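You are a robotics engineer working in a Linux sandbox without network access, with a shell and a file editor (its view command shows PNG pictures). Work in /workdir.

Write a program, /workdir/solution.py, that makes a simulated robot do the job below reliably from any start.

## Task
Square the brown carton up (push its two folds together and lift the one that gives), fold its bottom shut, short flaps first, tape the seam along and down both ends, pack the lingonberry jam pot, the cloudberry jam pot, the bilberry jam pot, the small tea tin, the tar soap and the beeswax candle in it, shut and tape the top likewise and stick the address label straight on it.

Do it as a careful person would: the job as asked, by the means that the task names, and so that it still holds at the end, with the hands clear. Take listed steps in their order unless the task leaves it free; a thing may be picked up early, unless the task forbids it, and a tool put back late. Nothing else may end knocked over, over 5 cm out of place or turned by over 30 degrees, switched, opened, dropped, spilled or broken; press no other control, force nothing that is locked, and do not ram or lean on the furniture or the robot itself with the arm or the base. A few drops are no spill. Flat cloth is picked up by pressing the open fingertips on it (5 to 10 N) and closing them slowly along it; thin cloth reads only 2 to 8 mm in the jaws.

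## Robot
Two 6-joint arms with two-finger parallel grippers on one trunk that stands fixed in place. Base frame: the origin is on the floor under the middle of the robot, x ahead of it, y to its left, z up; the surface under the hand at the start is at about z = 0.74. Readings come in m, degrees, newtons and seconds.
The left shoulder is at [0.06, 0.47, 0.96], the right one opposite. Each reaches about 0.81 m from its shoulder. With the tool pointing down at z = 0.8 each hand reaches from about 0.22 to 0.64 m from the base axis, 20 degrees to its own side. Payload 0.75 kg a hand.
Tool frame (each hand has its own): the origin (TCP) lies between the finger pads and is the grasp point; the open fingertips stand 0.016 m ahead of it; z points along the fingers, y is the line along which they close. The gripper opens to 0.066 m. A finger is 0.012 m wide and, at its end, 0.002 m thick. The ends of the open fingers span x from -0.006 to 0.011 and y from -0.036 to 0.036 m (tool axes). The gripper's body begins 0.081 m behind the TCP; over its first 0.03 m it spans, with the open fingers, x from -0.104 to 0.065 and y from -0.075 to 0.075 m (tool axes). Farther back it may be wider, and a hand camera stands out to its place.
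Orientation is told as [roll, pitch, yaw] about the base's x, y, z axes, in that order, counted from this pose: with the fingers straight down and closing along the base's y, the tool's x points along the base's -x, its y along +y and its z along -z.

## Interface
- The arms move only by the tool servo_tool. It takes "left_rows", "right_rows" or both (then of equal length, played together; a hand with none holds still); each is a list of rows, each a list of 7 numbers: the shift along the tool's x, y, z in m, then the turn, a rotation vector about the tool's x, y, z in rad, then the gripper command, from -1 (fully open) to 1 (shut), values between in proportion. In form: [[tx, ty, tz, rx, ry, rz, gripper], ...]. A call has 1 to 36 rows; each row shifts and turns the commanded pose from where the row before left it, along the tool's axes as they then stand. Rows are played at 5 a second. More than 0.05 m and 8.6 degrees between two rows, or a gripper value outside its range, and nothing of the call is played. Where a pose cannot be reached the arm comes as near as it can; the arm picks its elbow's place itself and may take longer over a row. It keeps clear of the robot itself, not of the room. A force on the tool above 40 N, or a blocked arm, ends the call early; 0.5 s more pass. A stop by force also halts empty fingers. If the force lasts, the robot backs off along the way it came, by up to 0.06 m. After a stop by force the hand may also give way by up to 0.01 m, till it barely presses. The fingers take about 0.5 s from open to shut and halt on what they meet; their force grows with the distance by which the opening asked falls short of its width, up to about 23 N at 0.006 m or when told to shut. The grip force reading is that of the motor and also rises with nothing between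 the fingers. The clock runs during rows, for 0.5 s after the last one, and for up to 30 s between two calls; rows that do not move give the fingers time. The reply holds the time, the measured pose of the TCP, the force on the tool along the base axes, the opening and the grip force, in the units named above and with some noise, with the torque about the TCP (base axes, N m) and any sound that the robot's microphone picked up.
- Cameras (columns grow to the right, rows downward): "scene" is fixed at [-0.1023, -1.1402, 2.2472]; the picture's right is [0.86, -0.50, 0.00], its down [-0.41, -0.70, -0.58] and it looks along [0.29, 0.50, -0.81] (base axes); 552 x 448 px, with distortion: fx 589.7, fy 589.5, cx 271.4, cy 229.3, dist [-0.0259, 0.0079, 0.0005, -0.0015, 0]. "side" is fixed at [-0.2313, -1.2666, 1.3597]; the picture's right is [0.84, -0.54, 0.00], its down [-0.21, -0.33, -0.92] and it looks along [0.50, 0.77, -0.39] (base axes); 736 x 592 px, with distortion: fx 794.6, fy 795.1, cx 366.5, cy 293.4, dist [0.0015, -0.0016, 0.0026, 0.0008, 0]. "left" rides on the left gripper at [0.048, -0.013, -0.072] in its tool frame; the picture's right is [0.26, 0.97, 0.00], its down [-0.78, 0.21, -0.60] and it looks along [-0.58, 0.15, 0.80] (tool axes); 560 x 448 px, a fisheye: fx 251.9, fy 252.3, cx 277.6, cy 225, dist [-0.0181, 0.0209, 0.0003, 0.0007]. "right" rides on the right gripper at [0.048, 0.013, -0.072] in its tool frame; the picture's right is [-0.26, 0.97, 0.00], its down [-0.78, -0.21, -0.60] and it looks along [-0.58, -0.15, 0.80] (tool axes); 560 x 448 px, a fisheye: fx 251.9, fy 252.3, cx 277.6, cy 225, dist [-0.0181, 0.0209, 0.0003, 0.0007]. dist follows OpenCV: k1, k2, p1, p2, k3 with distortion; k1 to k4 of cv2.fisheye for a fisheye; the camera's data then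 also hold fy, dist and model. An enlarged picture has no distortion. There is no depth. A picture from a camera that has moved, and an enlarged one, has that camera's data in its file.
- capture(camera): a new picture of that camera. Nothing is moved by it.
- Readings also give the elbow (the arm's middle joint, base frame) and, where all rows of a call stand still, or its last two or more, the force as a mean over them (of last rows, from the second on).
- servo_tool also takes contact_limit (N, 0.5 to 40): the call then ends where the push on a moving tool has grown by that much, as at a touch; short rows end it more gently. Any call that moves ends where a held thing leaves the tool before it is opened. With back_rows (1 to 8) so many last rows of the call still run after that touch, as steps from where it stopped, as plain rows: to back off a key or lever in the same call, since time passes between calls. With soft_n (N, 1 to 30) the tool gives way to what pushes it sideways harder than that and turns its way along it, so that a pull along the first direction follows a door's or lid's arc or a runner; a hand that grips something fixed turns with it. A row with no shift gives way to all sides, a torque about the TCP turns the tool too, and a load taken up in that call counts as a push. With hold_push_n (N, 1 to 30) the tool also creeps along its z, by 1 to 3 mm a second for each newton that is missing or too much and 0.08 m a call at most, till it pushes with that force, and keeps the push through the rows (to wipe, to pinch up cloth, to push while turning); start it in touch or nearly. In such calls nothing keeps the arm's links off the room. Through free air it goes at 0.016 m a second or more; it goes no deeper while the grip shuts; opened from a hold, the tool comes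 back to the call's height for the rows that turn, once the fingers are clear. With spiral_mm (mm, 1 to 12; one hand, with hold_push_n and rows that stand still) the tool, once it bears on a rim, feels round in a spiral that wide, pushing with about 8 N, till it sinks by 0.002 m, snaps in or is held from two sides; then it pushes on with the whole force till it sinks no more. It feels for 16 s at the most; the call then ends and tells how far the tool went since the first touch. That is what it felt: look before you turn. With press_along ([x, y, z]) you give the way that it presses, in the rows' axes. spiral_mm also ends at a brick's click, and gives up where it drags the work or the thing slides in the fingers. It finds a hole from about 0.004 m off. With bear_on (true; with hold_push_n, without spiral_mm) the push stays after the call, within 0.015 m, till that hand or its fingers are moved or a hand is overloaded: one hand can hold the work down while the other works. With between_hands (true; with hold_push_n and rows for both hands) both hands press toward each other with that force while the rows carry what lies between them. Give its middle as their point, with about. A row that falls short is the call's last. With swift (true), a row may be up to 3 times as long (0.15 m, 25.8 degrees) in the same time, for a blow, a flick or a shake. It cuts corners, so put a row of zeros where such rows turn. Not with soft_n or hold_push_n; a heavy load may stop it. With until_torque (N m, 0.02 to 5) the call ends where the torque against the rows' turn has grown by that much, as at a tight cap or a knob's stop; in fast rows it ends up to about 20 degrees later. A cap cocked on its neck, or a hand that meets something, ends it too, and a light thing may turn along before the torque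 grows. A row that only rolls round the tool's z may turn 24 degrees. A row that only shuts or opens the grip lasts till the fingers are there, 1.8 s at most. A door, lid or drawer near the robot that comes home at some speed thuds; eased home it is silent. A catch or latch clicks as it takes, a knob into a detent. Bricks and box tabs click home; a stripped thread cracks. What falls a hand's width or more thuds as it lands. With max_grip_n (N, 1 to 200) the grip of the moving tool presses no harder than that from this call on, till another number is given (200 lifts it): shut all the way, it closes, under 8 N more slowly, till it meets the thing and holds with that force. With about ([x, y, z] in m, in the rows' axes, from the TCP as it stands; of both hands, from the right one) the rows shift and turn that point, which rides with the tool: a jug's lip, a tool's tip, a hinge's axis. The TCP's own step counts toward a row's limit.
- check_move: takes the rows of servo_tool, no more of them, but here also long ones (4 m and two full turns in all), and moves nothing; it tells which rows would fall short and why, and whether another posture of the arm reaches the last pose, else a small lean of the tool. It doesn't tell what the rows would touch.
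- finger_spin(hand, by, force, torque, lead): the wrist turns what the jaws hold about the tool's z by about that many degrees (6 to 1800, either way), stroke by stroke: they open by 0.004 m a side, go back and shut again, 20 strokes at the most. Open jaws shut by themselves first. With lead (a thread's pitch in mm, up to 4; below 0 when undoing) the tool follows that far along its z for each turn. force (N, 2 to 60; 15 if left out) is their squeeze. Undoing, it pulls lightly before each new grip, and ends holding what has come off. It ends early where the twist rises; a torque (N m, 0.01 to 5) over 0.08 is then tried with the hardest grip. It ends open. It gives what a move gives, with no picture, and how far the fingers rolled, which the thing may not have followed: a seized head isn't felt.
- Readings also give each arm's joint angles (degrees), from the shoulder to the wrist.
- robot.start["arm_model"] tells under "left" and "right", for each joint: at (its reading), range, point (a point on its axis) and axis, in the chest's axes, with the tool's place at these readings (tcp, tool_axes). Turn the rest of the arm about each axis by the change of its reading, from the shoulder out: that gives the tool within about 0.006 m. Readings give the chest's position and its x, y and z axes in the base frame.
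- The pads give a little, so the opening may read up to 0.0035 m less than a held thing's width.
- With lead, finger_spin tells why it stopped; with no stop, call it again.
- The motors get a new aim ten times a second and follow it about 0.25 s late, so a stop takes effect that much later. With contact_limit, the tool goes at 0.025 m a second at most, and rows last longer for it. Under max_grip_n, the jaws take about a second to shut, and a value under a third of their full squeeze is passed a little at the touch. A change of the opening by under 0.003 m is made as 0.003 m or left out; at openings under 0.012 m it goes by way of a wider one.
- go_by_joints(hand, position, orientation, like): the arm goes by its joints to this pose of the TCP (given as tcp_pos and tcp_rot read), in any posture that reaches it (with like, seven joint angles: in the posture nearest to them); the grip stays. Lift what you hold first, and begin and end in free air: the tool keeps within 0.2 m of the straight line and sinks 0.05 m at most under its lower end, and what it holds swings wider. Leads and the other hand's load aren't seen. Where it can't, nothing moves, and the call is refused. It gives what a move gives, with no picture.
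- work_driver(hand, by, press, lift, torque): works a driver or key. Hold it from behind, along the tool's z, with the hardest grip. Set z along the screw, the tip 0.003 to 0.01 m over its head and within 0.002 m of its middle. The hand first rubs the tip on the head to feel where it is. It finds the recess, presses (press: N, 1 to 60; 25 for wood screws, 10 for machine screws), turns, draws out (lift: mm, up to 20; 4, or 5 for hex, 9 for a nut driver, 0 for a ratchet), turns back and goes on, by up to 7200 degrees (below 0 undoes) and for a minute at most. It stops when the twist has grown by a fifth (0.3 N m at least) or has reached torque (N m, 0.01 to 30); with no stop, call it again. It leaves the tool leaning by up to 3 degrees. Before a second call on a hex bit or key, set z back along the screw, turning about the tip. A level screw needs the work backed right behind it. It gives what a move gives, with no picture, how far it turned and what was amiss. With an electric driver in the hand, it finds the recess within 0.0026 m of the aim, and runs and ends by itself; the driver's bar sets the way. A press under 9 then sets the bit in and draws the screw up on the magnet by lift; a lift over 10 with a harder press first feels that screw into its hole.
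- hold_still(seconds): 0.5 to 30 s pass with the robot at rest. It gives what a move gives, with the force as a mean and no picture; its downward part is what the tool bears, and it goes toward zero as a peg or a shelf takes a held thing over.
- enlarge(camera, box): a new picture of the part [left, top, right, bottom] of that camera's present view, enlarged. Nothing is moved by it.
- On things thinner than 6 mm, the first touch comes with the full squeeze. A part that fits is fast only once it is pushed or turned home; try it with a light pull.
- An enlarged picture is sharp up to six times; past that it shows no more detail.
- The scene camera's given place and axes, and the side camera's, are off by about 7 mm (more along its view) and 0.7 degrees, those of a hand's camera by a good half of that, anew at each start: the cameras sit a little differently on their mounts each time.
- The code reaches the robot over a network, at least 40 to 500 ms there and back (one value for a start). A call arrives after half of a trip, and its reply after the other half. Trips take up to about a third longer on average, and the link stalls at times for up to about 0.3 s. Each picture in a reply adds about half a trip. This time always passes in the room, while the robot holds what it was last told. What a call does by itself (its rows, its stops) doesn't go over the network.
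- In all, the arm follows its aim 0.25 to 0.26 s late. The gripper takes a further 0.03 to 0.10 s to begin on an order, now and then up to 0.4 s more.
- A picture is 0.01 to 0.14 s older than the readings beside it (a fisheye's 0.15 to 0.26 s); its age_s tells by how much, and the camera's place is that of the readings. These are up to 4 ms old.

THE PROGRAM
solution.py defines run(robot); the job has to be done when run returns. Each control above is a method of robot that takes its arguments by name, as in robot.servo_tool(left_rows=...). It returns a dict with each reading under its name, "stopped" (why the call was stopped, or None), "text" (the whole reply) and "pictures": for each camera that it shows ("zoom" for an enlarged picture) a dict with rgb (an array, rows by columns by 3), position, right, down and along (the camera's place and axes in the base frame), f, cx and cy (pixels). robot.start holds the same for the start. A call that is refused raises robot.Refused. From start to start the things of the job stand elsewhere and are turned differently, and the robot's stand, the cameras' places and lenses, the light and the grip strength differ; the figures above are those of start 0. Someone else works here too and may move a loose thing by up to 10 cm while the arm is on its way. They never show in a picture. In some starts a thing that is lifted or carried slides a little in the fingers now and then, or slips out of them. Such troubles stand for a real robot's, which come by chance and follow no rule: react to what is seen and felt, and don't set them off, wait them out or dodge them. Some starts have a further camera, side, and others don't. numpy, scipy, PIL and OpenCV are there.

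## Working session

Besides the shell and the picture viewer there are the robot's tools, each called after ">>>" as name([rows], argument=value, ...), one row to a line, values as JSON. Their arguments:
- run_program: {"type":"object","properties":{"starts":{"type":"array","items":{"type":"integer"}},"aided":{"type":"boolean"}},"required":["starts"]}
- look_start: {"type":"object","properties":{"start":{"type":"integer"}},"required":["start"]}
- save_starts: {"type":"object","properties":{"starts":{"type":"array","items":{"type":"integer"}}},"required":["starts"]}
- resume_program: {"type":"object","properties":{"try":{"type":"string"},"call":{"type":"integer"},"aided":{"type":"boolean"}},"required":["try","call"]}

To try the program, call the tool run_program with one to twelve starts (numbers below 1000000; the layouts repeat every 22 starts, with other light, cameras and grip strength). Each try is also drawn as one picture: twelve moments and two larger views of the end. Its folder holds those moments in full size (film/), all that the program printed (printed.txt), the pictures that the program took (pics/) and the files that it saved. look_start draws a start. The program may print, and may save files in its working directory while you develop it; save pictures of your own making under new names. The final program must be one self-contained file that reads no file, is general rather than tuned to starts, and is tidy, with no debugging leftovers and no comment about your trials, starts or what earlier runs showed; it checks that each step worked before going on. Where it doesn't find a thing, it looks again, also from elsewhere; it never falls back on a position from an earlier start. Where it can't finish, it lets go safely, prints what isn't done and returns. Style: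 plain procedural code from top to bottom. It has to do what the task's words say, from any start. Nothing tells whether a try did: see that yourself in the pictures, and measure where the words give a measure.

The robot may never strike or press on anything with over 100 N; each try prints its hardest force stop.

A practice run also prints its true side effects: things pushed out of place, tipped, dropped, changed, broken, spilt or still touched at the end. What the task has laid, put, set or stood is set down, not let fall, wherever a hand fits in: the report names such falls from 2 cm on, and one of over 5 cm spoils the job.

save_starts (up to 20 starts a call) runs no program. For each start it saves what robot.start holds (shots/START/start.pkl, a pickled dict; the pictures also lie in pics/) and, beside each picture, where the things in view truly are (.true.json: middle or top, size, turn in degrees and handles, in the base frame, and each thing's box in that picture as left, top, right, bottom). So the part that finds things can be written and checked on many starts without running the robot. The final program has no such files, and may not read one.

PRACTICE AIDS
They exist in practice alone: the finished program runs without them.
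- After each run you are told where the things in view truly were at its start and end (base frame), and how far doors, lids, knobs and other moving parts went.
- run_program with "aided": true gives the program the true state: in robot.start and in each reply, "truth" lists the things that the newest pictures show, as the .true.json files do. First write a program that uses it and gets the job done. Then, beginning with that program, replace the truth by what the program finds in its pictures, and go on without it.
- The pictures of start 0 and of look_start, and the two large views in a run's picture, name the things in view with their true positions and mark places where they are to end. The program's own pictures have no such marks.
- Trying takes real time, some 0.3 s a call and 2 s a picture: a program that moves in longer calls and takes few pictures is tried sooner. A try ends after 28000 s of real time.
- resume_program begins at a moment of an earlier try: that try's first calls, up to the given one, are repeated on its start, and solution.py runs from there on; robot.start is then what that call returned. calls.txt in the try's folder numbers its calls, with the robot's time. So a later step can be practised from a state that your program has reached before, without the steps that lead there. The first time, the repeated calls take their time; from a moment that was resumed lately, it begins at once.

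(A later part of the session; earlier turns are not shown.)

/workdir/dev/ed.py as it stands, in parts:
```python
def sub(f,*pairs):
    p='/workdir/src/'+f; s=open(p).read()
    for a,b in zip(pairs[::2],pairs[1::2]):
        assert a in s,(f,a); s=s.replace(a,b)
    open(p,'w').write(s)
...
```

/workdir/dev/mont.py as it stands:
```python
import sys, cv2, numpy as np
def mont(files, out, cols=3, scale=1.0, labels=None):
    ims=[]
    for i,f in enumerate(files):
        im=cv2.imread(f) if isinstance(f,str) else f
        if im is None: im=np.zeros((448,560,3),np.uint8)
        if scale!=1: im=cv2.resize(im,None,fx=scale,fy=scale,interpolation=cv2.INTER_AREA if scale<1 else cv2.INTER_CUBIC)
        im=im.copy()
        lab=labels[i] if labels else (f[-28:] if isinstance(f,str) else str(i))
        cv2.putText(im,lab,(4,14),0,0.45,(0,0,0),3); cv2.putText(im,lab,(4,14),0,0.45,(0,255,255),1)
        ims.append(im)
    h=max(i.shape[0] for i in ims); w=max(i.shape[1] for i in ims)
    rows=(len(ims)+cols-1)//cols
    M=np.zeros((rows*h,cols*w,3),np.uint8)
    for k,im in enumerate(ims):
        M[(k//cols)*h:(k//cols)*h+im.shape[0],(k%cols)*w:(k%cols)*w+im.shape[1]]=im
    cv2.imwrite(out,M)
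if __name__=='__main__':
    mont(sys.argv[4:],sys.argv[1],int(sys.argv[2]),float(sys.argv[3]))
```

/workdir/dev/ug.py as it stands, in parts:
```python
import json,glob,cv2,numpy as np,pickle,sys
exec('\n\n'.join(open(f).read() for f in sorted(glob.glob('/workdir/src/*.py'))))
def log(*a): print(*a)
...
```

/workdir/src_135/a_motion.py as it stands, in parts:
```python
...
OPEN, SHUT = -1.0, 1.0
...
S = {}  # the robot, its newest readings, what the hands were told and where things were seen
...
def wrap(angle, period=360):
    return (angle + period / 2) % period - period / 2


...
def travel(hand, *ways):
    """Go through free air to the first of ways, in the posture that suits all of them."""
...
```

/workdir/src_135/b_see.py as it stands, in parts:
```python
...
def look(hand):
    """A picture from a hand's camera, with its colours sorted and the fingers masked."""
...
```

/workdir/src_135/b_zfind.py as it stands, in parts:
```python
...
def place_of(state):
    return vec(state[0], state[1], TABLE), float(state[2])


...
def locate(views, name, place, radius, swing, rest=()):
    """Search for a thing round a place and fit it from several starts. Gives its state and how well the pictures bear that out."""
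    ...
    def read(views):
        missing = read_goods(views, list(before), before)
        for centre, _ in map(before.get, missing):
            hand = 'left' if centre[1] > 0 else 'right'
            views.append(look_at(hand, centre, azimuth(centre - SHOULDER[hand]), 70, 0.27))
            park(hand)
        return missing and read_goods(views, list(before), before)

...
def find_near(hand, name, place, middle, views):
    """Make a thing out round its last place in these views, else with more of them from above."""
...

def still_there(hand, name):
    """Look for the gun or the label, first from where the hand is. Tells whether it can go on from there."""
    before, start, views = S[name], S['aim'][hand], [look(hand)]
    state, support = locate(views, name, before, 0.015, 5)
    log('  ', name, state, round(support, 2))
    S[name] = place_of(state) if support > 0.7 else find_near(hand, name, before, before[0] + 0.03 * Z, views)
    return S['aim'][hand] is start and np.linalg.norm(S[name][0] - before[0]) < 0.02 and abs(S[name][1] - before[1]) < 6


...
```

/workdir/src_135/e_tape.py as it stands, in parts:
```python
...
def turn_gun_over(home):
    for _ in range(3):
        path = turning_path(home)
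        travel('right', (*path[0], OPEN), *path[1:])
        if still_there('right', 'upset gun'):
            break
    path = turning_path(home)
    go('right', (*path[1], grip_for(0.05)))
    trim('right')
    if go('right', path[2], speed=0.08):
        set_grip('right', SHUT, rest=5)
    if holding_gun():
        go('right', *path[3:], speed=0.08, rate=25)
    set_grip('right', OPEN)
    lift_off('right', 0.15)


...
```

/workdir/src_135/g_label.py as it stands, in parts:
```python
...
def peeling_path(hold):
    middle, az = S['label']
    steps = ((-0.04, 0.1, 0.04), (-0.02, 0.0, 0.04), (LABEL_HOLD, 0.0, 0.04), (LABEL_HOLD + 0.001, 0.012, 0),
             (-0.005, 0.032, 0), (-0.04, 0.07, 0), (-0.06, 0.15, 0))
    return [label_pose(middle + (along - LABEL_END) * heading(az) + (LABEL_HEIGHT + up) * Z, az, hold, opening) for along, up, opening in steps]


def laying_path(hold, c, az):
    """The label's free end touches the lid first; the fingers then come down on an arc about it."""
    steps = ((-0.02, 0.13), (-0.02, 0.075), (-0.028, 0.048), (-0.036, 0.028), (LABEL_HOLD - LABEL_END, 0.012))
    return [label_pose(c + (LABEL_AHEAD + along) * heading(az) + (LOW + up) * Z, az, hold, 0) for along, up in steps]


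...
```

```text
truly, at the start (base frame, m): brown carton middle [0.448, -0.206, 0.742], turned -69.0 degrees; lingonberry jam pot middle [0.614, -0.046, 0.771], turned -141.0 degrees; brown carton inside top [0.409, -0.222, 0.818], turned -69.0 degrees; cloudberry jam pot middle [0.404, 0.085, 0.771], turned 140.0 degrees; bilberry jam pot middle [0.515, 0.242, 0.771], turned -14.0 degrees; small tea tin middle [0.416, 0.276, 0.774], turned -126.0 degrees; tar soap middle [0.399, -0.024, 0.753], turned -167.0 degrees; beeswax candle middle [0.315, 0.12, 0.769], turned 53.0 degrees; address label middle [0.643, 0.073, 0.815], turned -79.0 degrees; brown carton left bottom flap middle [0.36, -0.208, 0.748], turned to 0.0 degrees (shut 90.0, open 0.0); brown carton left wall middle [0.437, -0.178, 0.748], turned to 2.0 degrees (shut 90.0, open 0.0); brown carton front bottom flap middle [0.367, -0.238, 0.742], turned to 0.0 degrees (shut 90.0, open 0.0); brown carton left top flap middle [0.514, -0.148, 0.748], turned to 0.0 degrees (shut 90.0, open 0.0); brown carton front top flap middle [0.528, -0.175, 0.742], turned to 0.0 degrees (shut 90.0, open 0.0); brown carton back bottom flap middle [0.422, -0.377, 0.751], turned to 0.0 degrees (shut 90.0, open 0.0); brown carton back wall middle [0.502, -0.346, 0.751], turned to 178.0 degrees (shut 90.0, open 0.0)
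truly, at the end (base frame, m): brown carton middle [0.383, -0.028, 0.79], turned -5.0 degrees; lingonberry jam pot middle [0.439, -0.145, 0.779], turned 35.0 degrees; brown carton inside top [0.377, -0.105, 0.748], turned -5.0 degrees; cloudberry jam pot middle [0.302, -0.135, 0.779], turned 45.0 degrees; bilberry jam pot middle [0.452, -0.082, 0.779], turned 59.0 degrees; small tea tin middle [0.306, -0.07, 0.781], turned -50.0 degrees; tar soap middle [0.381, -0.075, 0.756], turned -96.0 degrees; beeswax candle middle [0.371, -0.139, 0.772], turned 79.0 degrees; address label middle [0.389, -0.105, 0.84], turned -94.0 degrees; red tape gun middle [0.519, -0.586, 0.769], turned -8.0 degrees; brown carton back wall middle [0.377, -0.182, 0.79], turned to 92.5 degrees (shut 90.0, open 0.0); brown carton back top flap middle [0.38, -0.144, 0.838], turned to 90.3 degrees (shut 90.0, open 0.0); brown carton right top flap middle [0.448, -0.112, 0.834], turned to 90.0 degrees (shut 90.0, open 0.0); brown carton left top flap middle [0.312, -0.098, 0.834], turned to 90.0 degrees (shut 90.0, open 0.0); brown carton front top flap middle [0.38, -0.066, 0.838], turned to 90.2 degrees (shut 90.0, open 0.0)
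truly, parts that move: brown carton left bottom flap turns from 90 (shut) to 0 (open) degrees: 0 at the start, 0 to 108.7 on the way, 89.7 at the end; brown carton left wall turns from 90 (shut) to 0 (open) degrees: 2 at the start, 2 to 100.7 on the way, 87.5 at the end; brown carton front bottom flap turns from 90 (shut) to 0 (open) degrees: 0 at the start, -1.2 to 90.3 on the way, 90 at the end; brown carton left top flap turns from 90 (shut) to 0 (open) degrees: 0 at the start, 0 to 107.4 on the way, 90 at the end; brown carton front top flap turns from 90 (shut) to 0 (open) degrees: 0 at the start, -7.6 to 90.3 on the way, 90.2 at the end; brown carton back bottom flap turns from 90 (shut) to 0 (open) degrees: 0 at the start, -5 to 90.3 on the way, 90 at the end; brown carton back wall turns from 90 (shut) to 0 (open) degrees: 178 at the start, 45 to 178 on the way, 92.5 at the end; brown carton right bottom flap turns from 90 (shut) to 0 (open) degrees: -0 at the start, -0 to 111.6 on the way, 89.7 at the end
The box is packed, taped and labelled.

start 186: the program ran to its end; ended at 1768 s after 856 calls; force stops 0; side effects: none; picture: runs/135_start186/film.png
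truly, at the start (base frame, m): brown carton middle [0.468, -0.327, 0.742], turned -92.0 degrees; lingonberry jam pot middle [0.441, -0.064, 0.771], turned 91.0 degrees; brown carton inside top [0.426, -0.326, 0.818], turned -92.0 degrees; cloudberry jam pot middle [0.511, -0.127, 0.771], turned -101.0 degrees; bilberry jam pot middle [0.44, 0.072, 0.771], turned 144.0 degrees; small tea tin middle [0.35, -0.033, 0.774], turned 145.0 degrees; tar soap middle [0.348, -0.129, 0.753], turned -102.0 degrees; beeswax candle middle [0.351, 0.092, 0.769], turned -152.0 degrees; address label middle [0.617, -0.112, 0.815], turned -84.0 degrees; brown carton left bottom flap middle [0.387, -0.294, 0.748], turned to 0.0 degrees (shut 90.0, open 0.0); brown carton front bottom flap middle [0.382, -0.324, 0.742], turned to 0.0 degrees (shut 90.0, open 0.0); brown carton back bottom flap middle [0.377, -0.474, 0.751], turned to 0.0 degrees (shut 90.0, open 0.0); label feeder middle [0.643, -0.109, 0.777], turned -84.0 degrees; brown carton right bottom flap middle [0.38, -0.505, 0.744], turned to -0.0 degrees (shut 90.0, open 0.0); brown carton left wall middle [0.469, -0.297, 0.748], turned to 2.0 degrees (shut 90.0, open 0.0); brown carton back wall middle [0.463, -0.477, 0.751], turned to 178.0 degrees (shut 90.0, open 0.0)
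truly, at the end (base frame, m): brown carton middle [0.365, -0.186, 0.79], turned 0.0 degrees; lingonberry jam pot middle [0.433, -0.299, 0.779], turned 13.0 degrees; brown carton inside top [0.365, -0.263, 0.748], turned 0.0 degrees; cloudberry jam pot middle [0.295, -0.299, 0.779], turned -147.0 degrees; bilberry jam pot middle [0.435, -0.229, 0.779], turned -159.0 degrees; small tea tin middle [0.294, -0.236, 0.781], turned -21.0 degrees; tar soap middle [0.367, -0.229, 0.756], turned 90.0 degrees; beeswax candle middle [0.364, -0.294, 0.772], turned -122.0 degrees; address label middle [0.379, -0.265, 0.84], turned -90.0 degrees; brown carton back top flap middle [0.371, -0.301, 0.838], turned to 90.3 degrees (shut 90.0, open 0.0); brown carton back wall middle [0.372, -0.339, 0.79], turned to 92.5 degrees (shut 90.0, open 0.0); brown carton left top flap middle [0.3, -0.261, 0.834], turned to 90.0 degrees (shut 90.0, open 0.0); brown carton right top flap middle [0.437, -0.264, 0.834], turned to 90.0 degrees (shut 90.0, open 0.0); brown carton front top flap middle [0.365, -0.224, 0.838], turned to 90.2 degrees (shut 90.0, open 0.0); brown carton left wall middle [0.261, -0.263, 0.79], turned to 87.5 degrees (shut 90.0, open 0.0); brown carton back bottom flap middle [0.371, -0.301, 0.742], turned to 90.0 degrees (shut 90.0, open 0.0)
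truly, parts that move: brown carton left bottom flap turns from 90 (shut) to 0 (open) degrees: 0 at the start, 0 to 105.8 on the way, 89.7 at the end; brown carton front bottom flap turns from 90 (shut) to 0 (open) degrees: 0 at the start, -1.6 to 90.3 on the way, 90 at the end; brown carton back bottom flap turns from 90 (shut) to 0 (open) degrees: 0 at the start, -6.5 to 90.3 on the way, 90 at the end; brown carton right bottom flap turns from 90 (shut) to 0 (open) degrees: -0 at the start, -0.1 to 110.4 on the way, 89.7 at the end; brown carton left wall turns from 90 (shut) to 0 (open) degrees: 2 at the start, 2 to 99.5 on the way, 87.5 at the end; brown carton back wall turns from 90 (shut) to 0 (open) degrees: 178 at the start, 45 to 178 on the way, 92.5 at the end; brown carton right wall turns from 90 (shut) to 0 (open) degrees: 2 at the start, 2 to 135 on the way, 87.5 at the end; brown carton back top flap turns from 90 (shut) to 0 (open) degrees: 0 at the start, -9.4 to 90.3 on the way, 90.3 at the end
The box is packed, taped and labelled.
```

```bash
cd /workdir; tail -n 75 runs/135_start177/calls.txt | awk '{printf "%s %s %s; ", $1,$2,substr($4,1,3)}'; echo; ls runs/135_start177/pics/*.png | tail -24 | xargs -n1 basename | tr '\n' ' '; python3 dev/mont.py v/m177.png 4 0.6 $(ls runs/135_start177/pics/*.png | tail -12); sed -n '/^def find_near/,/^$/p' src/*.py | cut -c1-170
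```

```text
591 1168.7 cap; 592 1170.8 go_; 593 1178.7 go_; 594 1180.0 ser; 595 1185.7 ser; 596 1189.5 ser; 597 1189.7 cap; 598 1191.7 go_; 599 1191.9 cap; 600 1200.2 go_; 601 1201.5 ser; 602 1208.2 ser; 603 1211.7 ser; 604 1211.9 cap; 605 1214.4 go_; 606 1214.6 cap; 607 1221.9 ser; 608 1224.8 go_; 609 1227.0 go_; 610 1229.3 ser; 611 1230.8 ser; 612 1235.2 ser; 613 1238.3 ser; 614 1240.2 ser; 615 1242.5 ser; 616 1242.7 cap; 617 1244.4 go_; 618 1244.6 cap; 619 1253.3 ser; 620 1255.8 ser; 621 1256.0 cap; 622 1257.2 go_; 623 1257.4 cap; 624 1265.0 ser; 625 1267.7 ser; 626 1269.0 ser; 627 1272.0 go_; 628 1273.7 ser; 629 1278.6 ser; 630 1280.8 ser; 631 1283.7 ser; 632 1285.0 ser; 633 1287.3 ser; 634 1289.0 ser; 635 1290.9 ser; 636 1291.1 cap; 637 1292.7 ser; 638 1295.3 go_; 639 1295.5 cap; 640 1301.3 go_; 641 1301.5 cap; 642 1305.4 go_; 643 1305.6 cap; 644 1308.3 go_; 645 1308.5 cap; 646 1310.8 go_; 647 1311.0 cap; 648 1315.2 go_; 649 1315.4 cap; 650 1318.4 go_; 651 1318.6 cap; 652 1321.5 go_; 653 1321.7 cap; 654 1324.3 go_; 655 1324.5 cap; 656 1327.7 go_; 657 1327.9 cap; 658 1333.1 go_; 659 1333.3 cap; 660 1337.2 go_; 661 1337.4 cap; 662 1340.9 ser; 663 1342.6 ser; 664 1345.3 go_; 665 1347.0 go_; 
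627_right.png 644_left.png 647_right.png 653_left.png 655_right.png 660_left.png 662_right.png 673_left.png 675_right.png 678_left.png 680_right.png 694_left.png 697_right.png 699_right.png 701_right.png 703_right.png 705_right.png 707_right.png 709_right.png 711_right.png 713_right.png 715_right.png 717_right.png 719_right.png def find_near(hand, name, place, middle, views):
    """Make a thing out round its last place in these views, else with more of them from above."""
    for az, pitch in ((0, 90), (60, 65), (-60, 65), (None, None)):
        state, support = locate(views, name, place, 0.13, 180 if name == 'gun' else 35) if views else (None, 0)
        log('  ', name, state, round(support, 2))
        if support > 0.6:
            return place_of(state)
        if az is not None:
            views.append(look_at(hand, middle - 0.02 * X, az, pitch, 0.29))
    raise GiveUp(f'lost sight of the {name}')
```

View /workdir/v/m177.png

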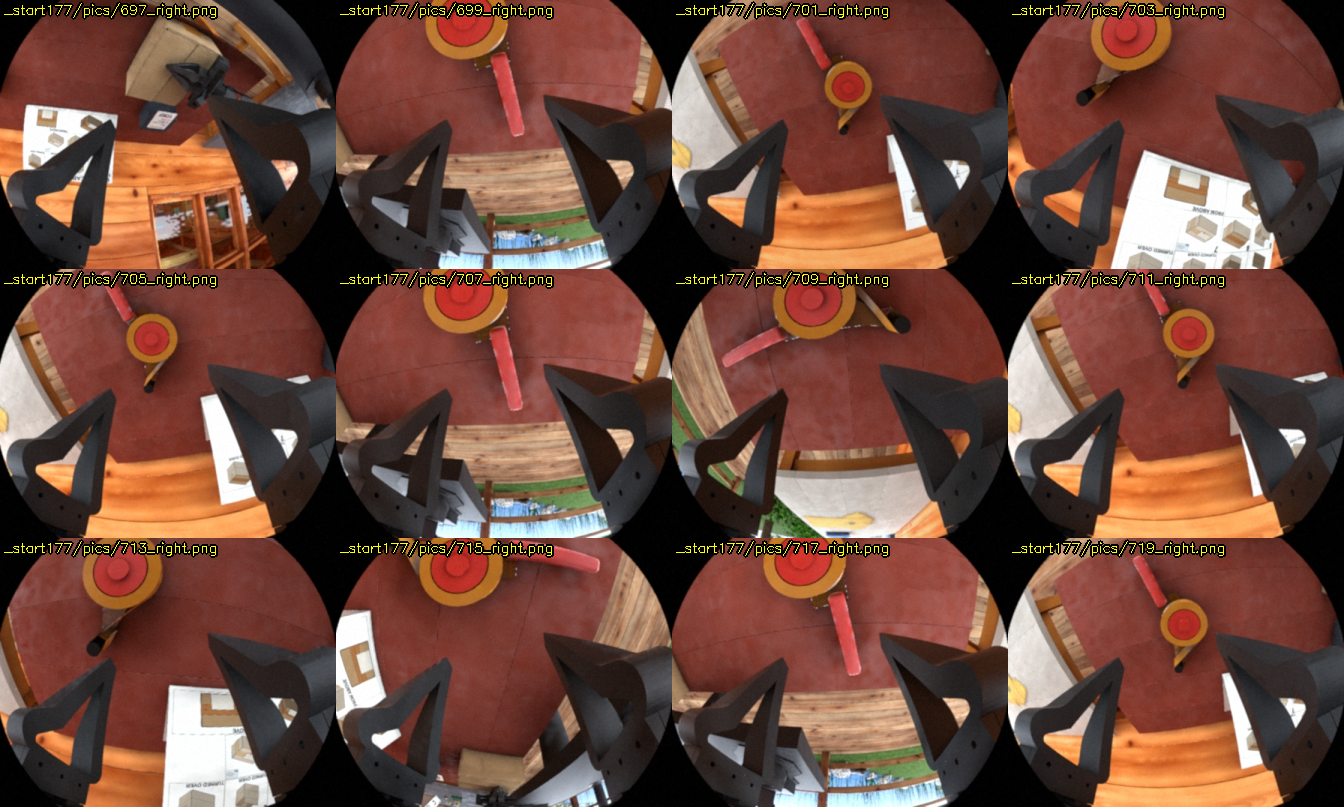

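View /workdir/runs/135_start176/film.png

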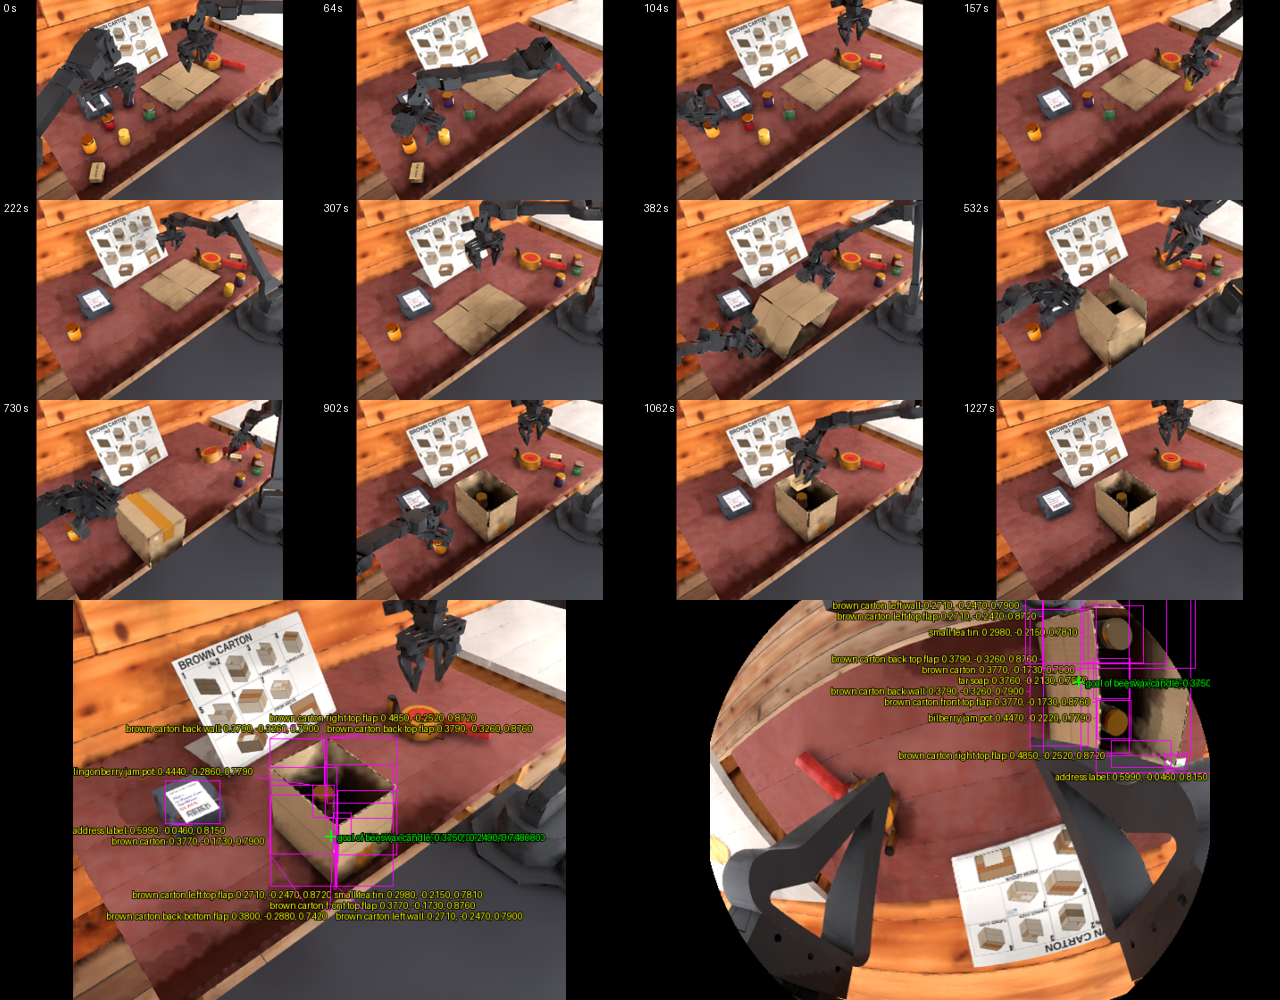

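```bash
cd /workdir && awk '$2>215 && $2<312 {printf "%s %s %s; ", $1,$2,substr($4,1,3)}' runs/135_start176/calls.txt; echo; grep -nE "capture|enlarge" runs/135_start176/calls.txt | awk '{n++; if ($2>205 && $2<312) printf "%d:%s ", n,$2}'; echo; ls runs/135_start176/pics/*.png | xargs -n1 basename | head -50 | cat -n | awk '{printf "%s=%s ",$1,$2}'; echo; grep -n "still_there" -B2 -A2 src/g_label.py | cut -c1-170; grep -n "^def " src/d_carton.py | tr '\n' ' '; sed -n '/^def parking_spot/,/^$/p;/^def clear_the/,/^$/p' src/*.py | cut -c1-170
```

```text
111 216.6 ser; 112 219.2 go_; 113 219.3 cap; 114 222.2 go_; 115 223.7 ser; 116 225.0 ser; 117 226.0 ser; 118 227.1 ser; 119 228.2 ser; 120 229.3 ser; 121 230.8 ser; 122 233.9 ser; 123 235.0 ser; 124 236.8 ser; 125 238.4 go_; 126 238.6 cap; 127 241.7 go_; 128 243.2 ser; 129 244.4 ser; 130 245.5 ser; 131 246.6 ser; 132 247.7 ser; 133 248.7 ser; 134 250.2 ser; 135 253.7 ser; 136 254.7 ser; 137 256.7 ser; 138 259.1 go_; 139 259.2 cap; 140 261.0 ser; 141 262.8 go_; 142 264.3 ser; 143 265.3 ser; 144 266.4 ser; 145 267.5 ser; 146 268.5 ser; 147 269.6 ser; 148 271.0 ser; 149 272.9 ser; 150 274.2 ser; 151 276.2 ser; 152 277.9 ser; 153 279.7 go_; 154 279.8 cap; 155 282.2 ser; 156 285.6 go_; 157 287.1 ser; 158 288.4 ser; 159 289.5 ser; 160 290.5 ser; 161 291.6 ser; 162 292.7 ser; 163 293.8 ser; 164 294.8 ser; 165 296.3 ser; 166 298.0 ser; 167 299.1 ser; 168 301.0 ser; 169 303.5 ser; 170 306.9 go_; 171 307.0 cap; 172 308.6 ser; 173 310.5 go_; 174 311.9 ser; 
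25:214.9 26:219.3 27:238.6 28:259.2 29:279.8 30:307.0 
1=000_left.png 2=000_right.png 3=000_scene.png 4=000_side.png 5=003_left.png 6=005_left.png 7=008_left.png 8=010_left.png 9=013_left.png 10=016_right.png 11=019_right.png 12=021_right.png 13=023_right.png 14=026_right.png 15=028_right.png 16=030_right.png 17=033_right.png 18=038_right.png 19=051_right.png 20=057_left.png 21=068_left.png 22=074_right.png 23=086_right.png 24=091_right.png 25=102_right.png 26=107_right.png 27=118_right.png 28=122_right.png 29=133_right.png 30=136_right.png 31=151_right.png 32=165_right.png 33=182_right.png 34=200_right.png 35=230_right.png 36=266_right.png 37=278_left.png 38=281_right.png 39=288_left.png 40=290_right.png 41=296_left.png 42=298_right.png 43=309_left.png 44=311_right.png 45=314_left.png 46=316_right.png 47=331_left.png 48=336_right.png 49=338_right.png 50=347_right.png 
114-        park('left' if hand == 'right' else 'right')
115-        travel(hand, *peeling_path(hold), *laying_path(hold, *S['box']))
116:        if not still_there(hand, 'label'):
117-            continue
118-        peel = [(p + deeper * heading(S['label'][1]), *rest) for p, *rest in peeling_path(hold)]
9:def tip_at(point, R, grip=OPEN): 13:def tip(hand): 18:def lift_off(hand, by=0.1): 22:def feel(hand, pose, direction, first, last): 35:def touch_down(hand, pose): 42:def edge_pushes(): 65:def misplacement(middle, az): 71:def room_map(blocks): 77:def push_outcomes(middle, az, loose, firm): 91:def push_path(middle, az, k, blocks): 102:def best_push(middle, az): 129:def place_carton(): 157:def pop_open(height): 197:def fold_pose(O, az, angle, squeeze): 205:def fold_over(): 246:def square_up(): 264:def lift_tube(c, box_az): 286:def stand_up(): 303:def on_flap(crease, inward, angle, r): 308:def far_flap_pose(crease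, inward, angle, lift): 315:def near_flap_pose(crease, inward, angle, lift): 323:def short_flaps_pose(height, along, up, pitch): 331:def long_flap_pose(crease, inward, angle, lift, over, yaw=0): 339:def lid_pose(height, along, over, lift): 346:def hold_lid(height, along, over): 351:def move_hold(height, along, over): 357:def splay_flaps(names): 374:def short_crease(height, end): 380:def crease_short_flap(height, end): 394:def left_flap_path(c, az, height): 402:def press_left_flap(height): 416:def begin_left_flap(height): 439:def crease_left_flap(height): 446:def fold_long_flaps(height): 466:def short_flaps_caught(): 470:def catch_short_flaps(height): 488:def shut_flaps(): xargs: basename: terminated by signal 13
```

```bash
cd /workdir && P=runs/135_start176/pics; python3 dev/mont.py v/m176.png 3 0.7 $P/133_right.png $P/136_right.png $P/151_right.png $P/165_right.png $P/182_right.png $P/200_right.png; sed -n '71,156p' src/d_carton.py | cut -c1-170
```

```text
def room_map(blocks):
    """A function that tells quickly how far points on the table, given as complex numbers, are from the blocks."""
    field = clearance(grid(np.arange(200) * 0.005, np.arange(280) * 0.005 - 1, [TABLE]), blocks).reshape(200, 280)
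    return lambda p: field[np.clip(p.real * 200 + 0.5, 0, 199).astype(int), np.clip(p.imag * 200 + 200.5, 0, 279).astype(int)]


def push_outcomes(middle, az, loose, firm):
    """Where each push would take the carton, and what that costs: much, if it would move a loose thing."""
    ring = np.array([0.182 * s + 0.123j * t for s, t in grid(np.linspace(-1, 1, 9), np.linspace(-1, 1, 7)) if max(abs(s), abs(t)) == 1])
    starts, _, ends, _, shifts, swings = S['pushes']
    starts, ends, shifts, flat = starts @ turn(Z, -az), ends @ turn(Z, -az), shifts @ turn(Z, -az), (1, 1j, 0)
    now, half_way, last = (((middle + s * shifts) @ flat)[:, None] + np.exp(1j * np.radians(az + s * swings))[:, None] * ring for s in (0, 0.5, 1))
    cost = 0.012 + 0.04 * np.linalg.norm(ends - starts, axis=1)
    for room, wanted, weight in ((loose, 0.014, 50), (firm, 0, 0.8)):
        wanted = min(wanted, room(now[0]).min() - 0.002)
        cost += weight * np.maximum(0, wanted - np.minimum(room(half_way), room(last)).min(axis=1))
        cost += np.minimum(room((middle + starts) @ flat), room((middle + ends) @ flat)) < 0.022
    return middle + shifts, az + swings, cost


def push_path(middle, az, k, blocks):
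    """The right hand's path for the push of that number, if there is one."""
    start, way, end, grip = (column[k] for column in S['pushes'][:4])
    points = middle + np.r_[[start + 0.1 * Z], np.linspace(start, end, 5)] @ turn(Z, -az)
    for pitch, aside in grid((90, 75, 62), (0, 180, 90, -90) if grip == SHUT else (0, 180)):
        path = [tip_at(point, pointing(az + way + aside, pitch), float(grip)) for point in points]
        if all(room_for(pose, blocks) > 0.012 for pose in path[::-1]) and best_posture('right', path)[0] > 1:
            return path[0], path[1], path[-1]
    return None


def best_push(middle, az):
    """Plan up to five pushes toward where the carton is popped open. Gives the first one's path and outcome."""
    def to_go(middles, azimuths):
        return misplacement(middles, azimuths) + 0.004 * np.maximum(0, np.abs(wrap(azimuths - S['pop place'][1])) - 20)

    blocks, firm = obstacles()[:-1], room_map(fixtures()[4:])
    loose = room_map(blocks[:4] + [good_block(name) for name in S['goods']])
    plans, best = [(middle, az, 0, None)], (to_go(middle, az), None)
    for _ in range(5):
        middles, azimuths, costs = map(np.array, zip(*(push_outcomes(*plan[:2], loose, firm) for plan in plans)))
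        costs += np.array([plan[2] for plan in plans])[:, None]
        totals, kept, tried = costs + to_go(middles, azimuths), {}, set()
        for i, k in zip(*np.unravel_index(np.argsort(totals, axis=None)[:3000], totals.shape)):
            cell = (*np.round(middles[i, k] / 0.03), round(azimuths[i, k] / 7))
            option = (i, *S['pushes'][0][k], cell)
            if costs[i, k] < best[0] - 0.005 and cell not in kept and option not in tried and len(kept) < 25:
                tried.add(option)
                path = push_path(*plans[i][:2], k, blocks)
                if path:
                    kept[cell] = (middles[i, k], azimuths[i, k], costs[i, k], plans[i][3] or (path, middles[i, k], azimuths[i, k]))
                    best = (totals[i, k], kept[cell][3]) if totals[i, k] < best[0] else best
        plans = list(kept.values())
        if not plans:
            break
    return best[1]


def place_carton():
    """Push the flat carton to where both hands reach its folds."""
    S['pushes'] = edge_pushes()
    for _ in range(14):
        find_carton()
        O, az = S['carton']
        miss = misplacement(O + 0.075 * heading(az), az)
        push = best_push(O + 0.075 * heading(az), az) if miss > 0.024 else None
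        if push is None:
            break
        (above, first, last), middle, az = push
        S['carton'] = (middle - 0.075 * heading(az), az)
        travel('right', above, first, last)
        level = touch_down('right', first) + 0.004
        if level < -0.007:  # beyond the table's edge there is nothing to feel, so the carton's top has to tell
            go('right', raised(first, 0.045))
            level = touch_down('right', (first[0] + 0.09 * unit(last[0] - first[0]) + 0.008 * Z, *first[1:])) + 0.004
            shift('right', 0.035 * Z)
            go('right', raised(first, level + 0.03), rest=0)
        go('right', raised(first, level + 0.015), raised(first, level), speed=0.08)
        for _ in range(2):
            if go('right', raised(last, level), speed=0.07):
                trim('right')
        go('right', (last[0] + 0.015 * unit(first[0] - last[0]) + 0.02 * Z, last[1]), raised(last, 0.12))
    if miss > 0.05:
        raise GiveUp('the carton could not be brought within reach')
```

View /workdir/v/m176.png

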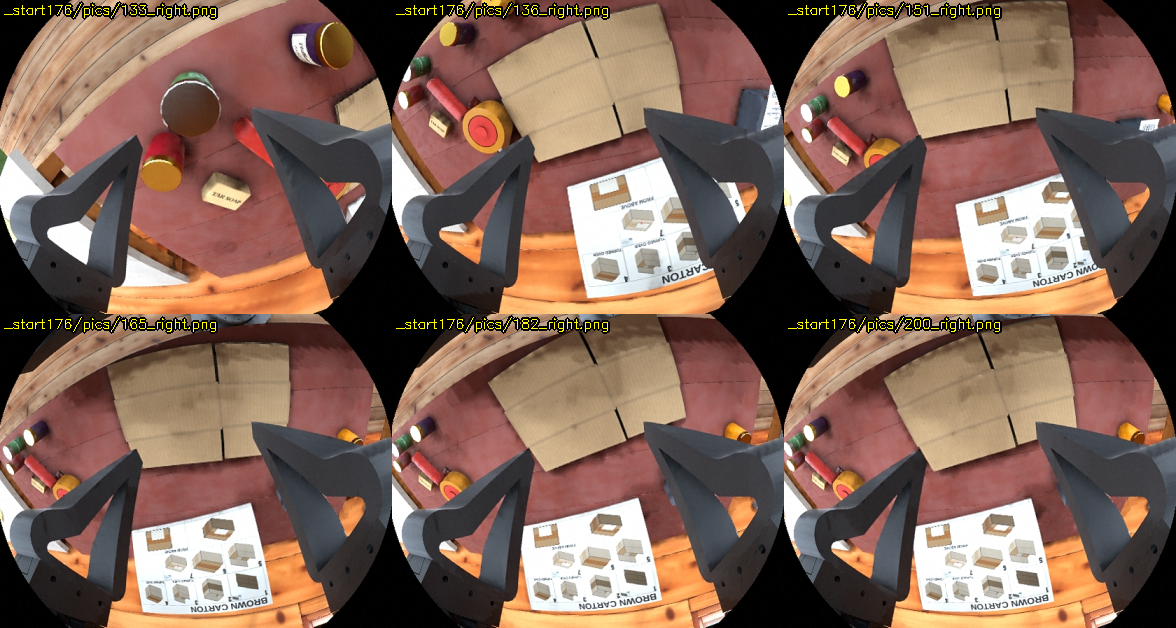

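```bash
cd /workdir && python3 - <<'E'
exec(open('/workdir/dev/ed.py').read())
import glob
f=[p for p in glob.glob('/workdir/src/*.py') if 'def still_there' in open(p).read()][0]
s=open(f).read(); a=s.index('def still_there'); b=s.index('\n\n',a) if '\n\n' in s[a:] else len(s)
new='''def approach(hand, name, path):
    """Go to a path's beginning and look for the gun or the label, first from there. Tells whether it still lies in its place."""
    travel(hand, *path)
    before, views = S[name], [look(hand)]
    state, support = locate(views, name, before, 0.015, 5)
    log('  ', name, state, round(support, 2))
    S[name] = place_of(state) if support > 0.7 else find_near(hand, name, before, before[0] + 0.03 * Z, views)
    in_place = np.linalg.norm(S[name][0] - before[0]) < 0.02 and abs(wrap(S[name][1] - before[1])) < 6
    if in_place and len(views) > 1:
        travel(hand, *path)
    return in_place'''
open(f,'w').write(s[:a]+new+(s[b:] or '\n'))
sub('e_tape.py',"""        travel('right', (*path[0], OPEN), *path[1:])
        if still_there('right', 'upset gun'):""","""        if approach('right', 'upset gun', [(*path[0], OPEN), *path[1:]]):""")
sub('e_tape.py',"""        travel('right', (*path[0], OPEN), *path[1:])
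        if not still_there('right', 'gun'):""","""        if not approach('right', 'gun', [(*path[0], OPEN), *path[1:]]):""")
sub('g_label.py',"""        travel(hand, *peeling_path(hold), *laying_path(hold, *S['box']))
        if not still_there(hand, 'label'):""","""        if not approach(hand, 'label', [*peeling_path(hold), *laying_path(hold, *S['box'])]):""")
E
grep -n "still_there\|approach\b" src/*.py | cut -c1-140; grep -n "^def " src/c_goods.py | tr '\n' ' '; echo; sed -n '42,70p' src/d_carton.py | cut -c1-170; cut -c1-200 dev/ug.py | head -20; awk '/^def (make_room|free_spot|spot_for|clear_|park_good|in_the_way|work_)/,/^$/' src/c_goods.py | cut -c1-170
```

```text
src/b_zfind.py:283:def approach(hand, name, path):
src/e_tape.py:50:        if approach('right', 'upset gun', [(*path[0], OPEN), *path[1:]]):
src/e_tape.py:122:        if not approach('right', 'gun', [(*path[0], OPEN), *path[1:]]):
src/g_label.py:115:        if not approach(hand, 'label', [*peeling_path(hold), *laying_path(hold, *S['box'])]):
11:def hand_outline(opening): 27:def block(centre, az, length, width, rounding, height): 32:def lies(name): 36:def good_block(name): 44:def fixtures(): 54:def box_block(c, az): 58:def obstacles(but=None): 67:def clearance(points, blocks): 77:def room_for(pose, blocks): 81:def grasps(hand, name, centre, az, tilt, hold, slack=0, least_ease=1): 99:def carry_path(name, first, last): 110:def plan_shift(name, spots, usable=lambda centre, az: True, least_ease=1): 130:def hover(grasp, distance=0.17): 136:def park(hand): 143:def holding(hand, name): 147:def back_off(hand, name, pose): 157:def pick_up(hand, name, path): 181:def carry(hand, name, grasp, path): 200:def shift_good(name, plan): 211:def plan_nudge(name): 231:def nudge(name): 249:def table_margin(spots): 253:def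 free_spots(name, keep_out=()): 260:def work_area(): 275:def goods_in(zones): 280:def plan_parking(name, zones): 290:def clear_work_area(): 311:def plan_packing(name, centre, az, least_ease): 332:def lower_into_box(name, entry, above, slot): 347:def pack_good(name, path): 358:def plan_handing(name, least_ease): 367:def try_packing(name): 386:def pack(): 395:def choose_places(): 
def edge_pushes():
    """Straight pushes on an edge of the flat carton, with the open fingertips or, at a corner, the shut ones: their
    starts, ways, ends and grips, and the shifts and turns that they give it, all in the carton's own axes."""
    pushes = []
    for side, (depth, half) in zip((0, 90, 180, 270), 2 * [(0.186, 0.123), (0.127, 0.182)]):
        for offset, skew in grid([0.03 - half, *np.linspace(0.06 - half, half - 0.06, 5), half - 0.03], range(-24, 25, 12)):
            (way, across), spread = axes_of(side + 180 + skew), 0.034 * (abs(offset) < half - 0.05)
            start = depth * heading(side) + offset * heading(side + 90) - (0.019 + 0.02 * spread * abs(skew)) * way
            middle, az = 0 * Z, 0.0
            for length in np.arange(0.02, 0.29, 0.005):
                for point in (start + length * way + spread * s * across for s in (-1, 1)):
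                    (out, along), lever = axes_of(side + az), np.cross(Z, point - middle) / GYRATION
                    give = np.eye(3) + np.outer(lever, lever)
                    force = np.linalg.solve(give, way)
                    force = np.clip(force @ along / max(0.01, -force @ out), -FRICTION, FRICTION) * along - out
                    force *= max(0, depth - (point - middle) @ out) / -(out @ give @ force)
                    middle, az = middle + force, az + math.degrees(lever @ force / GYRATION)
                if abs((start + length * way - middle) @ along) > half - (0.04 if spread else 0.018):
                    break
                pushes.append((start, side + 180 + skew, start + length * way, OPEN if spread else SHUT, middle, az))
    return [np.array(column) for column in zip(*pushes)]


def misplacement(middle, az):
    P, pop_az = S['pop place']
    d = middle - 0.075 * heading(pop_az) - P
    return np.sqrt(2.5 * d[..., 0] ** 2 + d[..., 1] ** 2 + (0.0035 * wrap(az - pop_az)) ** 2)


import json,glob,cv2,numpy as np,pickle,sys
exec('\n\n'.join(open(f).read() for f in sorted(glob.glob('/workdir/src/*.py'))))
def log(*a): print(*a)
np.set_printoptions(precision=3,suppress=True)
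CAM=np.array([[-0.26,0.97,0],[-0.78,-0.21,-0.6],[-0.58,-0.15,0.8]]).T; U,_,V=np.linalg.svd(CAM); CAM=U@V
S.update(offsets={h:np.zeros(15) for h in HANDS},doubt=first_doubt(),tone=dict.fromkeys(HANDS,TABLE_TONE))
def load(f):
    global call,joints,read_tool,gap
    d=json.load(open(f+'.json')); d['rgb']=cv2.imread(f+'.png')[...,::-1].copy(); d.setdefault('f',d.get('fx'))
    A=np.array([d[k] for k in ('right','down','along')]).T; R=A@CAM.T; p=np.array(d['position'])-R@vec(.048,.013,-.072)
    call=lambda *a,**k:{'pictures':{'right':d}}; joints=lambda h:postures(h,p,R)[1][0]; read_tool=lambda h:(p,R); gap=lambda h:0.066
    return look('right')
def run_views(run):
    fs=sorted((f[:-4] for f in glob.glob(f'/workdir/runs/{run}/pics/*right.png')),key=lambda p:int(p.split('/')[-1].split('_')[0]))
    vs=[load(f) for f in fs[1:9]]
    spots = grid(np.arange(0.33, 0.62, 0.01), np.arange(-0.75, 0.15, 0.01), [TABLE])
    r,g,b=np.concatenate([pixels(log_colours(v), project(v, spots))[pixels(v['free'], project(v, spots)) > 0.9] for v in vs]).T
    k=(r - g > 0.25) & (g - b < 0.45 * (r - g)); S['tone']['right']=np.median(np.c_[r - g, g - b, r][k], axis=0)
    vs=[load(f) for f in fs[1:9]]
    return vs,fs
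def free_spots(name, keep_out=()):
    """The places on the table where a good could stand with room for the fingers."""
    spots = table_spots(0.04)
    spots = spots[clearance(spots, obstacles(but=name)) > 0.052]
    return spots[clearance(spots, keep_out) > 0.028] if len(keep_out) else spots

def work_area():
    """What the hands and the carton sweep over till the box is packed."""
    (O, az), (P, pop_az), (W, box_az) = S['carton'], S['pop place'], S['box place']
    start, goal, askew = O + 0.075 * heading(az), P + 0.075 * heading(pop_az), wrap(az - pop_az)
    margin = np.interp(abs(askew), [7, 30], [0.01, 0.04])
    zones = [block(start + s * (goal - start), az, 0.19, 0.13, 0, 1) for s in np.linspace(0.2, 1, 5)]
    zones += [block(goal, pop_az + s * askew, 0.18, 0.123, margin, 1) for s in np.linspace(0, 1, 6)]
    zones += [block(start, 0, 0, 0, 0.24, 1)] * (abs(askew) > 40)
    zones += [block(gun_grasp(90)[0] - 0.01 * heading(S['gun'][1]), S['gun'][1], 0.03, 0.06, 0.012, 1)]
    return zones + [block(P + 0.055 * heading(pop_az), pop_az, 0.325, 0.1, 0, 1),
                    block(P - 0.2 * heading(pop_az + 90), pop_az, 0.1, 0.2, 0, 1),
                    block(W - 0.035 * heading(box_az + 90), box_az, 0.105, 0.355, 0, 1),
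                    block(W - 0.07 * heading(box_az + 90), box_az, LONG + 0.05, SHORT + 0.12, 0, 1)]

def clear_work_area():
    """Move the goods out of the carton's way, and also those that the box would later stand in front of."""
    zones = work_area() + [block(S['packing place'][0] + vec(0.24, 0.085, 0), 0, 0.14, 0.18, 0, 1)]
    for _ in range(20):
        for name in goods_in(zones):
            plan = plan_parking(name, zones)
            if plan:
                shift_good(name, plan)
                break
        else:
            if not any(nudge(name) for name in goods_in(work_area())):
                break
    if goods_in(work_area()):
        raise GiveUp('the goods could not be moved out of the way')
```

```bash
cd /workdir && sed -n '275,289p;395,420p' src/c_goods.py | cut -c1-170; grep -n "^def " src/b_zfind.py src/b_see.py | cut -d: -f3- | tr '\n' ' '; sed -n '/^def find_carton/,/^$/p' src/*.py | cut -c1-170; cat dev/dryall.sh | cut -c1-200; python3 dev/mont.py v/m176b.png 2 1.0 runs/135_start176/pics/136_right.png runs/135_start176/pics/151_right.png runs/135_start176/film/04_*.png runs/135_start176/film/05_*.png
```

```text
def goods_in(zones):
    names = [name for name, (centre, _) in S['goods'].items() if clearance(centre[None], zones)[0] < 0.018]
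    return sorted(names, key=lambda name: -S['goods'][name][0][1])


def plan_parking(name, zones):
    """A way to set a good down outside of zones: near by, with room round it and in the right arm's reach."""
    spots = free_spots(name, zones + [block(obstacles()[-1][:2], S['carton'][1], 0.182, 0.123, 0.07, 1)])
    room = np.minimum(clearance(spots, obstacles(but=name)), 0.08)
    left, right = (np.linalg.norm((spots - SHOULDER[hand])[:, :2], axis=1) for hand in HANDS)
    far = 0.3 * (right > 0.58) + 2 * np.maximum(np.minimum(left, right) - 0.58, 0)
    order = np.argsort(0.4 * np.linalg.norm(spots - S['goods'][name][0], axis=1) - 4 * room - 3 * np.minimum(table_margin(spots), 0.09) + far)
    return plan_shift(name, spots[np.r_[order[:9:3], order[20::70]]])


def choose_places():
    """Where the carton is popped open and where the box stands: in both arms' reach and clear of what must stay."""
    edge, gun_y = S['table'][0], S['gun'][0][1]
    fixed, y = fixtures(), max(-0.18, gun_y + 0.38)
    far_edge = np.array([(0.123, s, TABLE) for s in np.arange(-0.27, 0.23, 0.02)])
    for x in np.arange(np.clip(S['carton'][0][0], edge + 0.12, max(0.4, edge + 0.12)), 0.305, -0.005):
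        if clearance(far_edge + vec(x, y, 0), fixed).min() > 0.025:
            break
    S['pop place'] = (vec(x, y, TABLE), -87.0)
    for x in np.arange(max(0.37, edge + 0.112), edge + 0.11, -0.01):
        roomy = clearance(vec(x + 0.14, -0.125, TABLE)[None], fixed)[0] > 0.05
        if roomy:
            break
    S['box place'] = (vec(x, -0.115 + 0.5 * max(x - 0.38, 0 if roomy else -0.04), TABLE), -5.0)
    S['packing place'] = (vec(max(0.37, x), -0.25, TABLE), -2.0)
    x = min(x, max(0.362, edge + 0.075))  # the left arm must reach lower for the top; the full box may overhang a little
    for x in np.arange(x, min(x, max(0.32, edge + 0.075)) - 0.001, -0.005):
        c = vec(x, -0.115 + 0.5 * max(0, x - 0.34), TABLE)
        if min(room_for(pose, fixed) for pose in left_flap_path(c + 0.013 * X, -5, LOW)) > 0.018:
            break
    S['top place'] = (c, -5.0)
def grid(*axes): def around(centre, radius, step): def place_of(state): def spot(views, name, spots): def take_bearings(views): def find_table(views): def table_spots(margin): def side_colours(views, place): def lid_share(views, place): def spot_cans(views, names, spots, before): def right_way_round(views, state): def shading(view, name, state): def evidence(views, name, state): def locate(views, name, place, radius, swing, rest=()): def spot_lying(views, name, centre, upright): def read_goods(views, names, before): def read_survey(views): def look_round(read): def survey(): def find_goods(): def find_good(hand, name): def look_at(hand, target, az, pitch, distance): def find_near(hand, name, place, middle, views): def find_carton(): def approach(hand, name, path): def scan_angle(views, name, state, index, angles): def find_tube(): def fit_box(views, start, widths=(7, 5, 3.5, 2.5, 2, 1.5)): def read_flaps(views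, state): def read_box(views, radius): def find_box(hands=HANDS, radius=0.12, **flaps): def offset_effects(hand, q, point): def first_doubt(): def place_camera(view, offsets, own=np.zeros(6)): def project(view, points): def pixels(image, uv): def log_colours(view): def sort_colours(view): def in_sight(view, colour): def learn_casts(views): def look(hand): def arc(centre, radius, first, last, count): def cuboid_faces(centre, az, length, width, height): def can_faces(centre, radius, height, eye): def carton_faces(middle, e, f, wall_angle, flaps): def gun_faces(c, az, roll, pitch, height, eye): def shape(name, state, eye): def hidden(points, faces, eye): def edge_points(view, name, state): def colour_at(view, colours, uv): def pixel_gradient(view, points, normal): def search(views, name, state, spots): def best_state(views, name, spots, azimuths, rest=()): def match(view, name, state, width): def linearise(m, state): def fit(views, guesses, widths=(7, 5, 3.5, 2.5, 2, 1.5), paired=None, learn=False): def find_carton():
    O, az = S['carton']
    S['carton'] = find_near('right', 'flat', (O, az), O + 0.075 * heading(az), [])

cd /workdir; python3 dev/mk.py "$(cat dev/ALL)" && (python3 dev/dry.py $(seq 0 10) > /tmp/a.txt 2>&1 & python3 dev/dry.py $(seq 11 21) > /tmp/b.txt 2>&1; wait; cat /tmp/a.txt /tmp/b.txt | grep -v '^GA
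```

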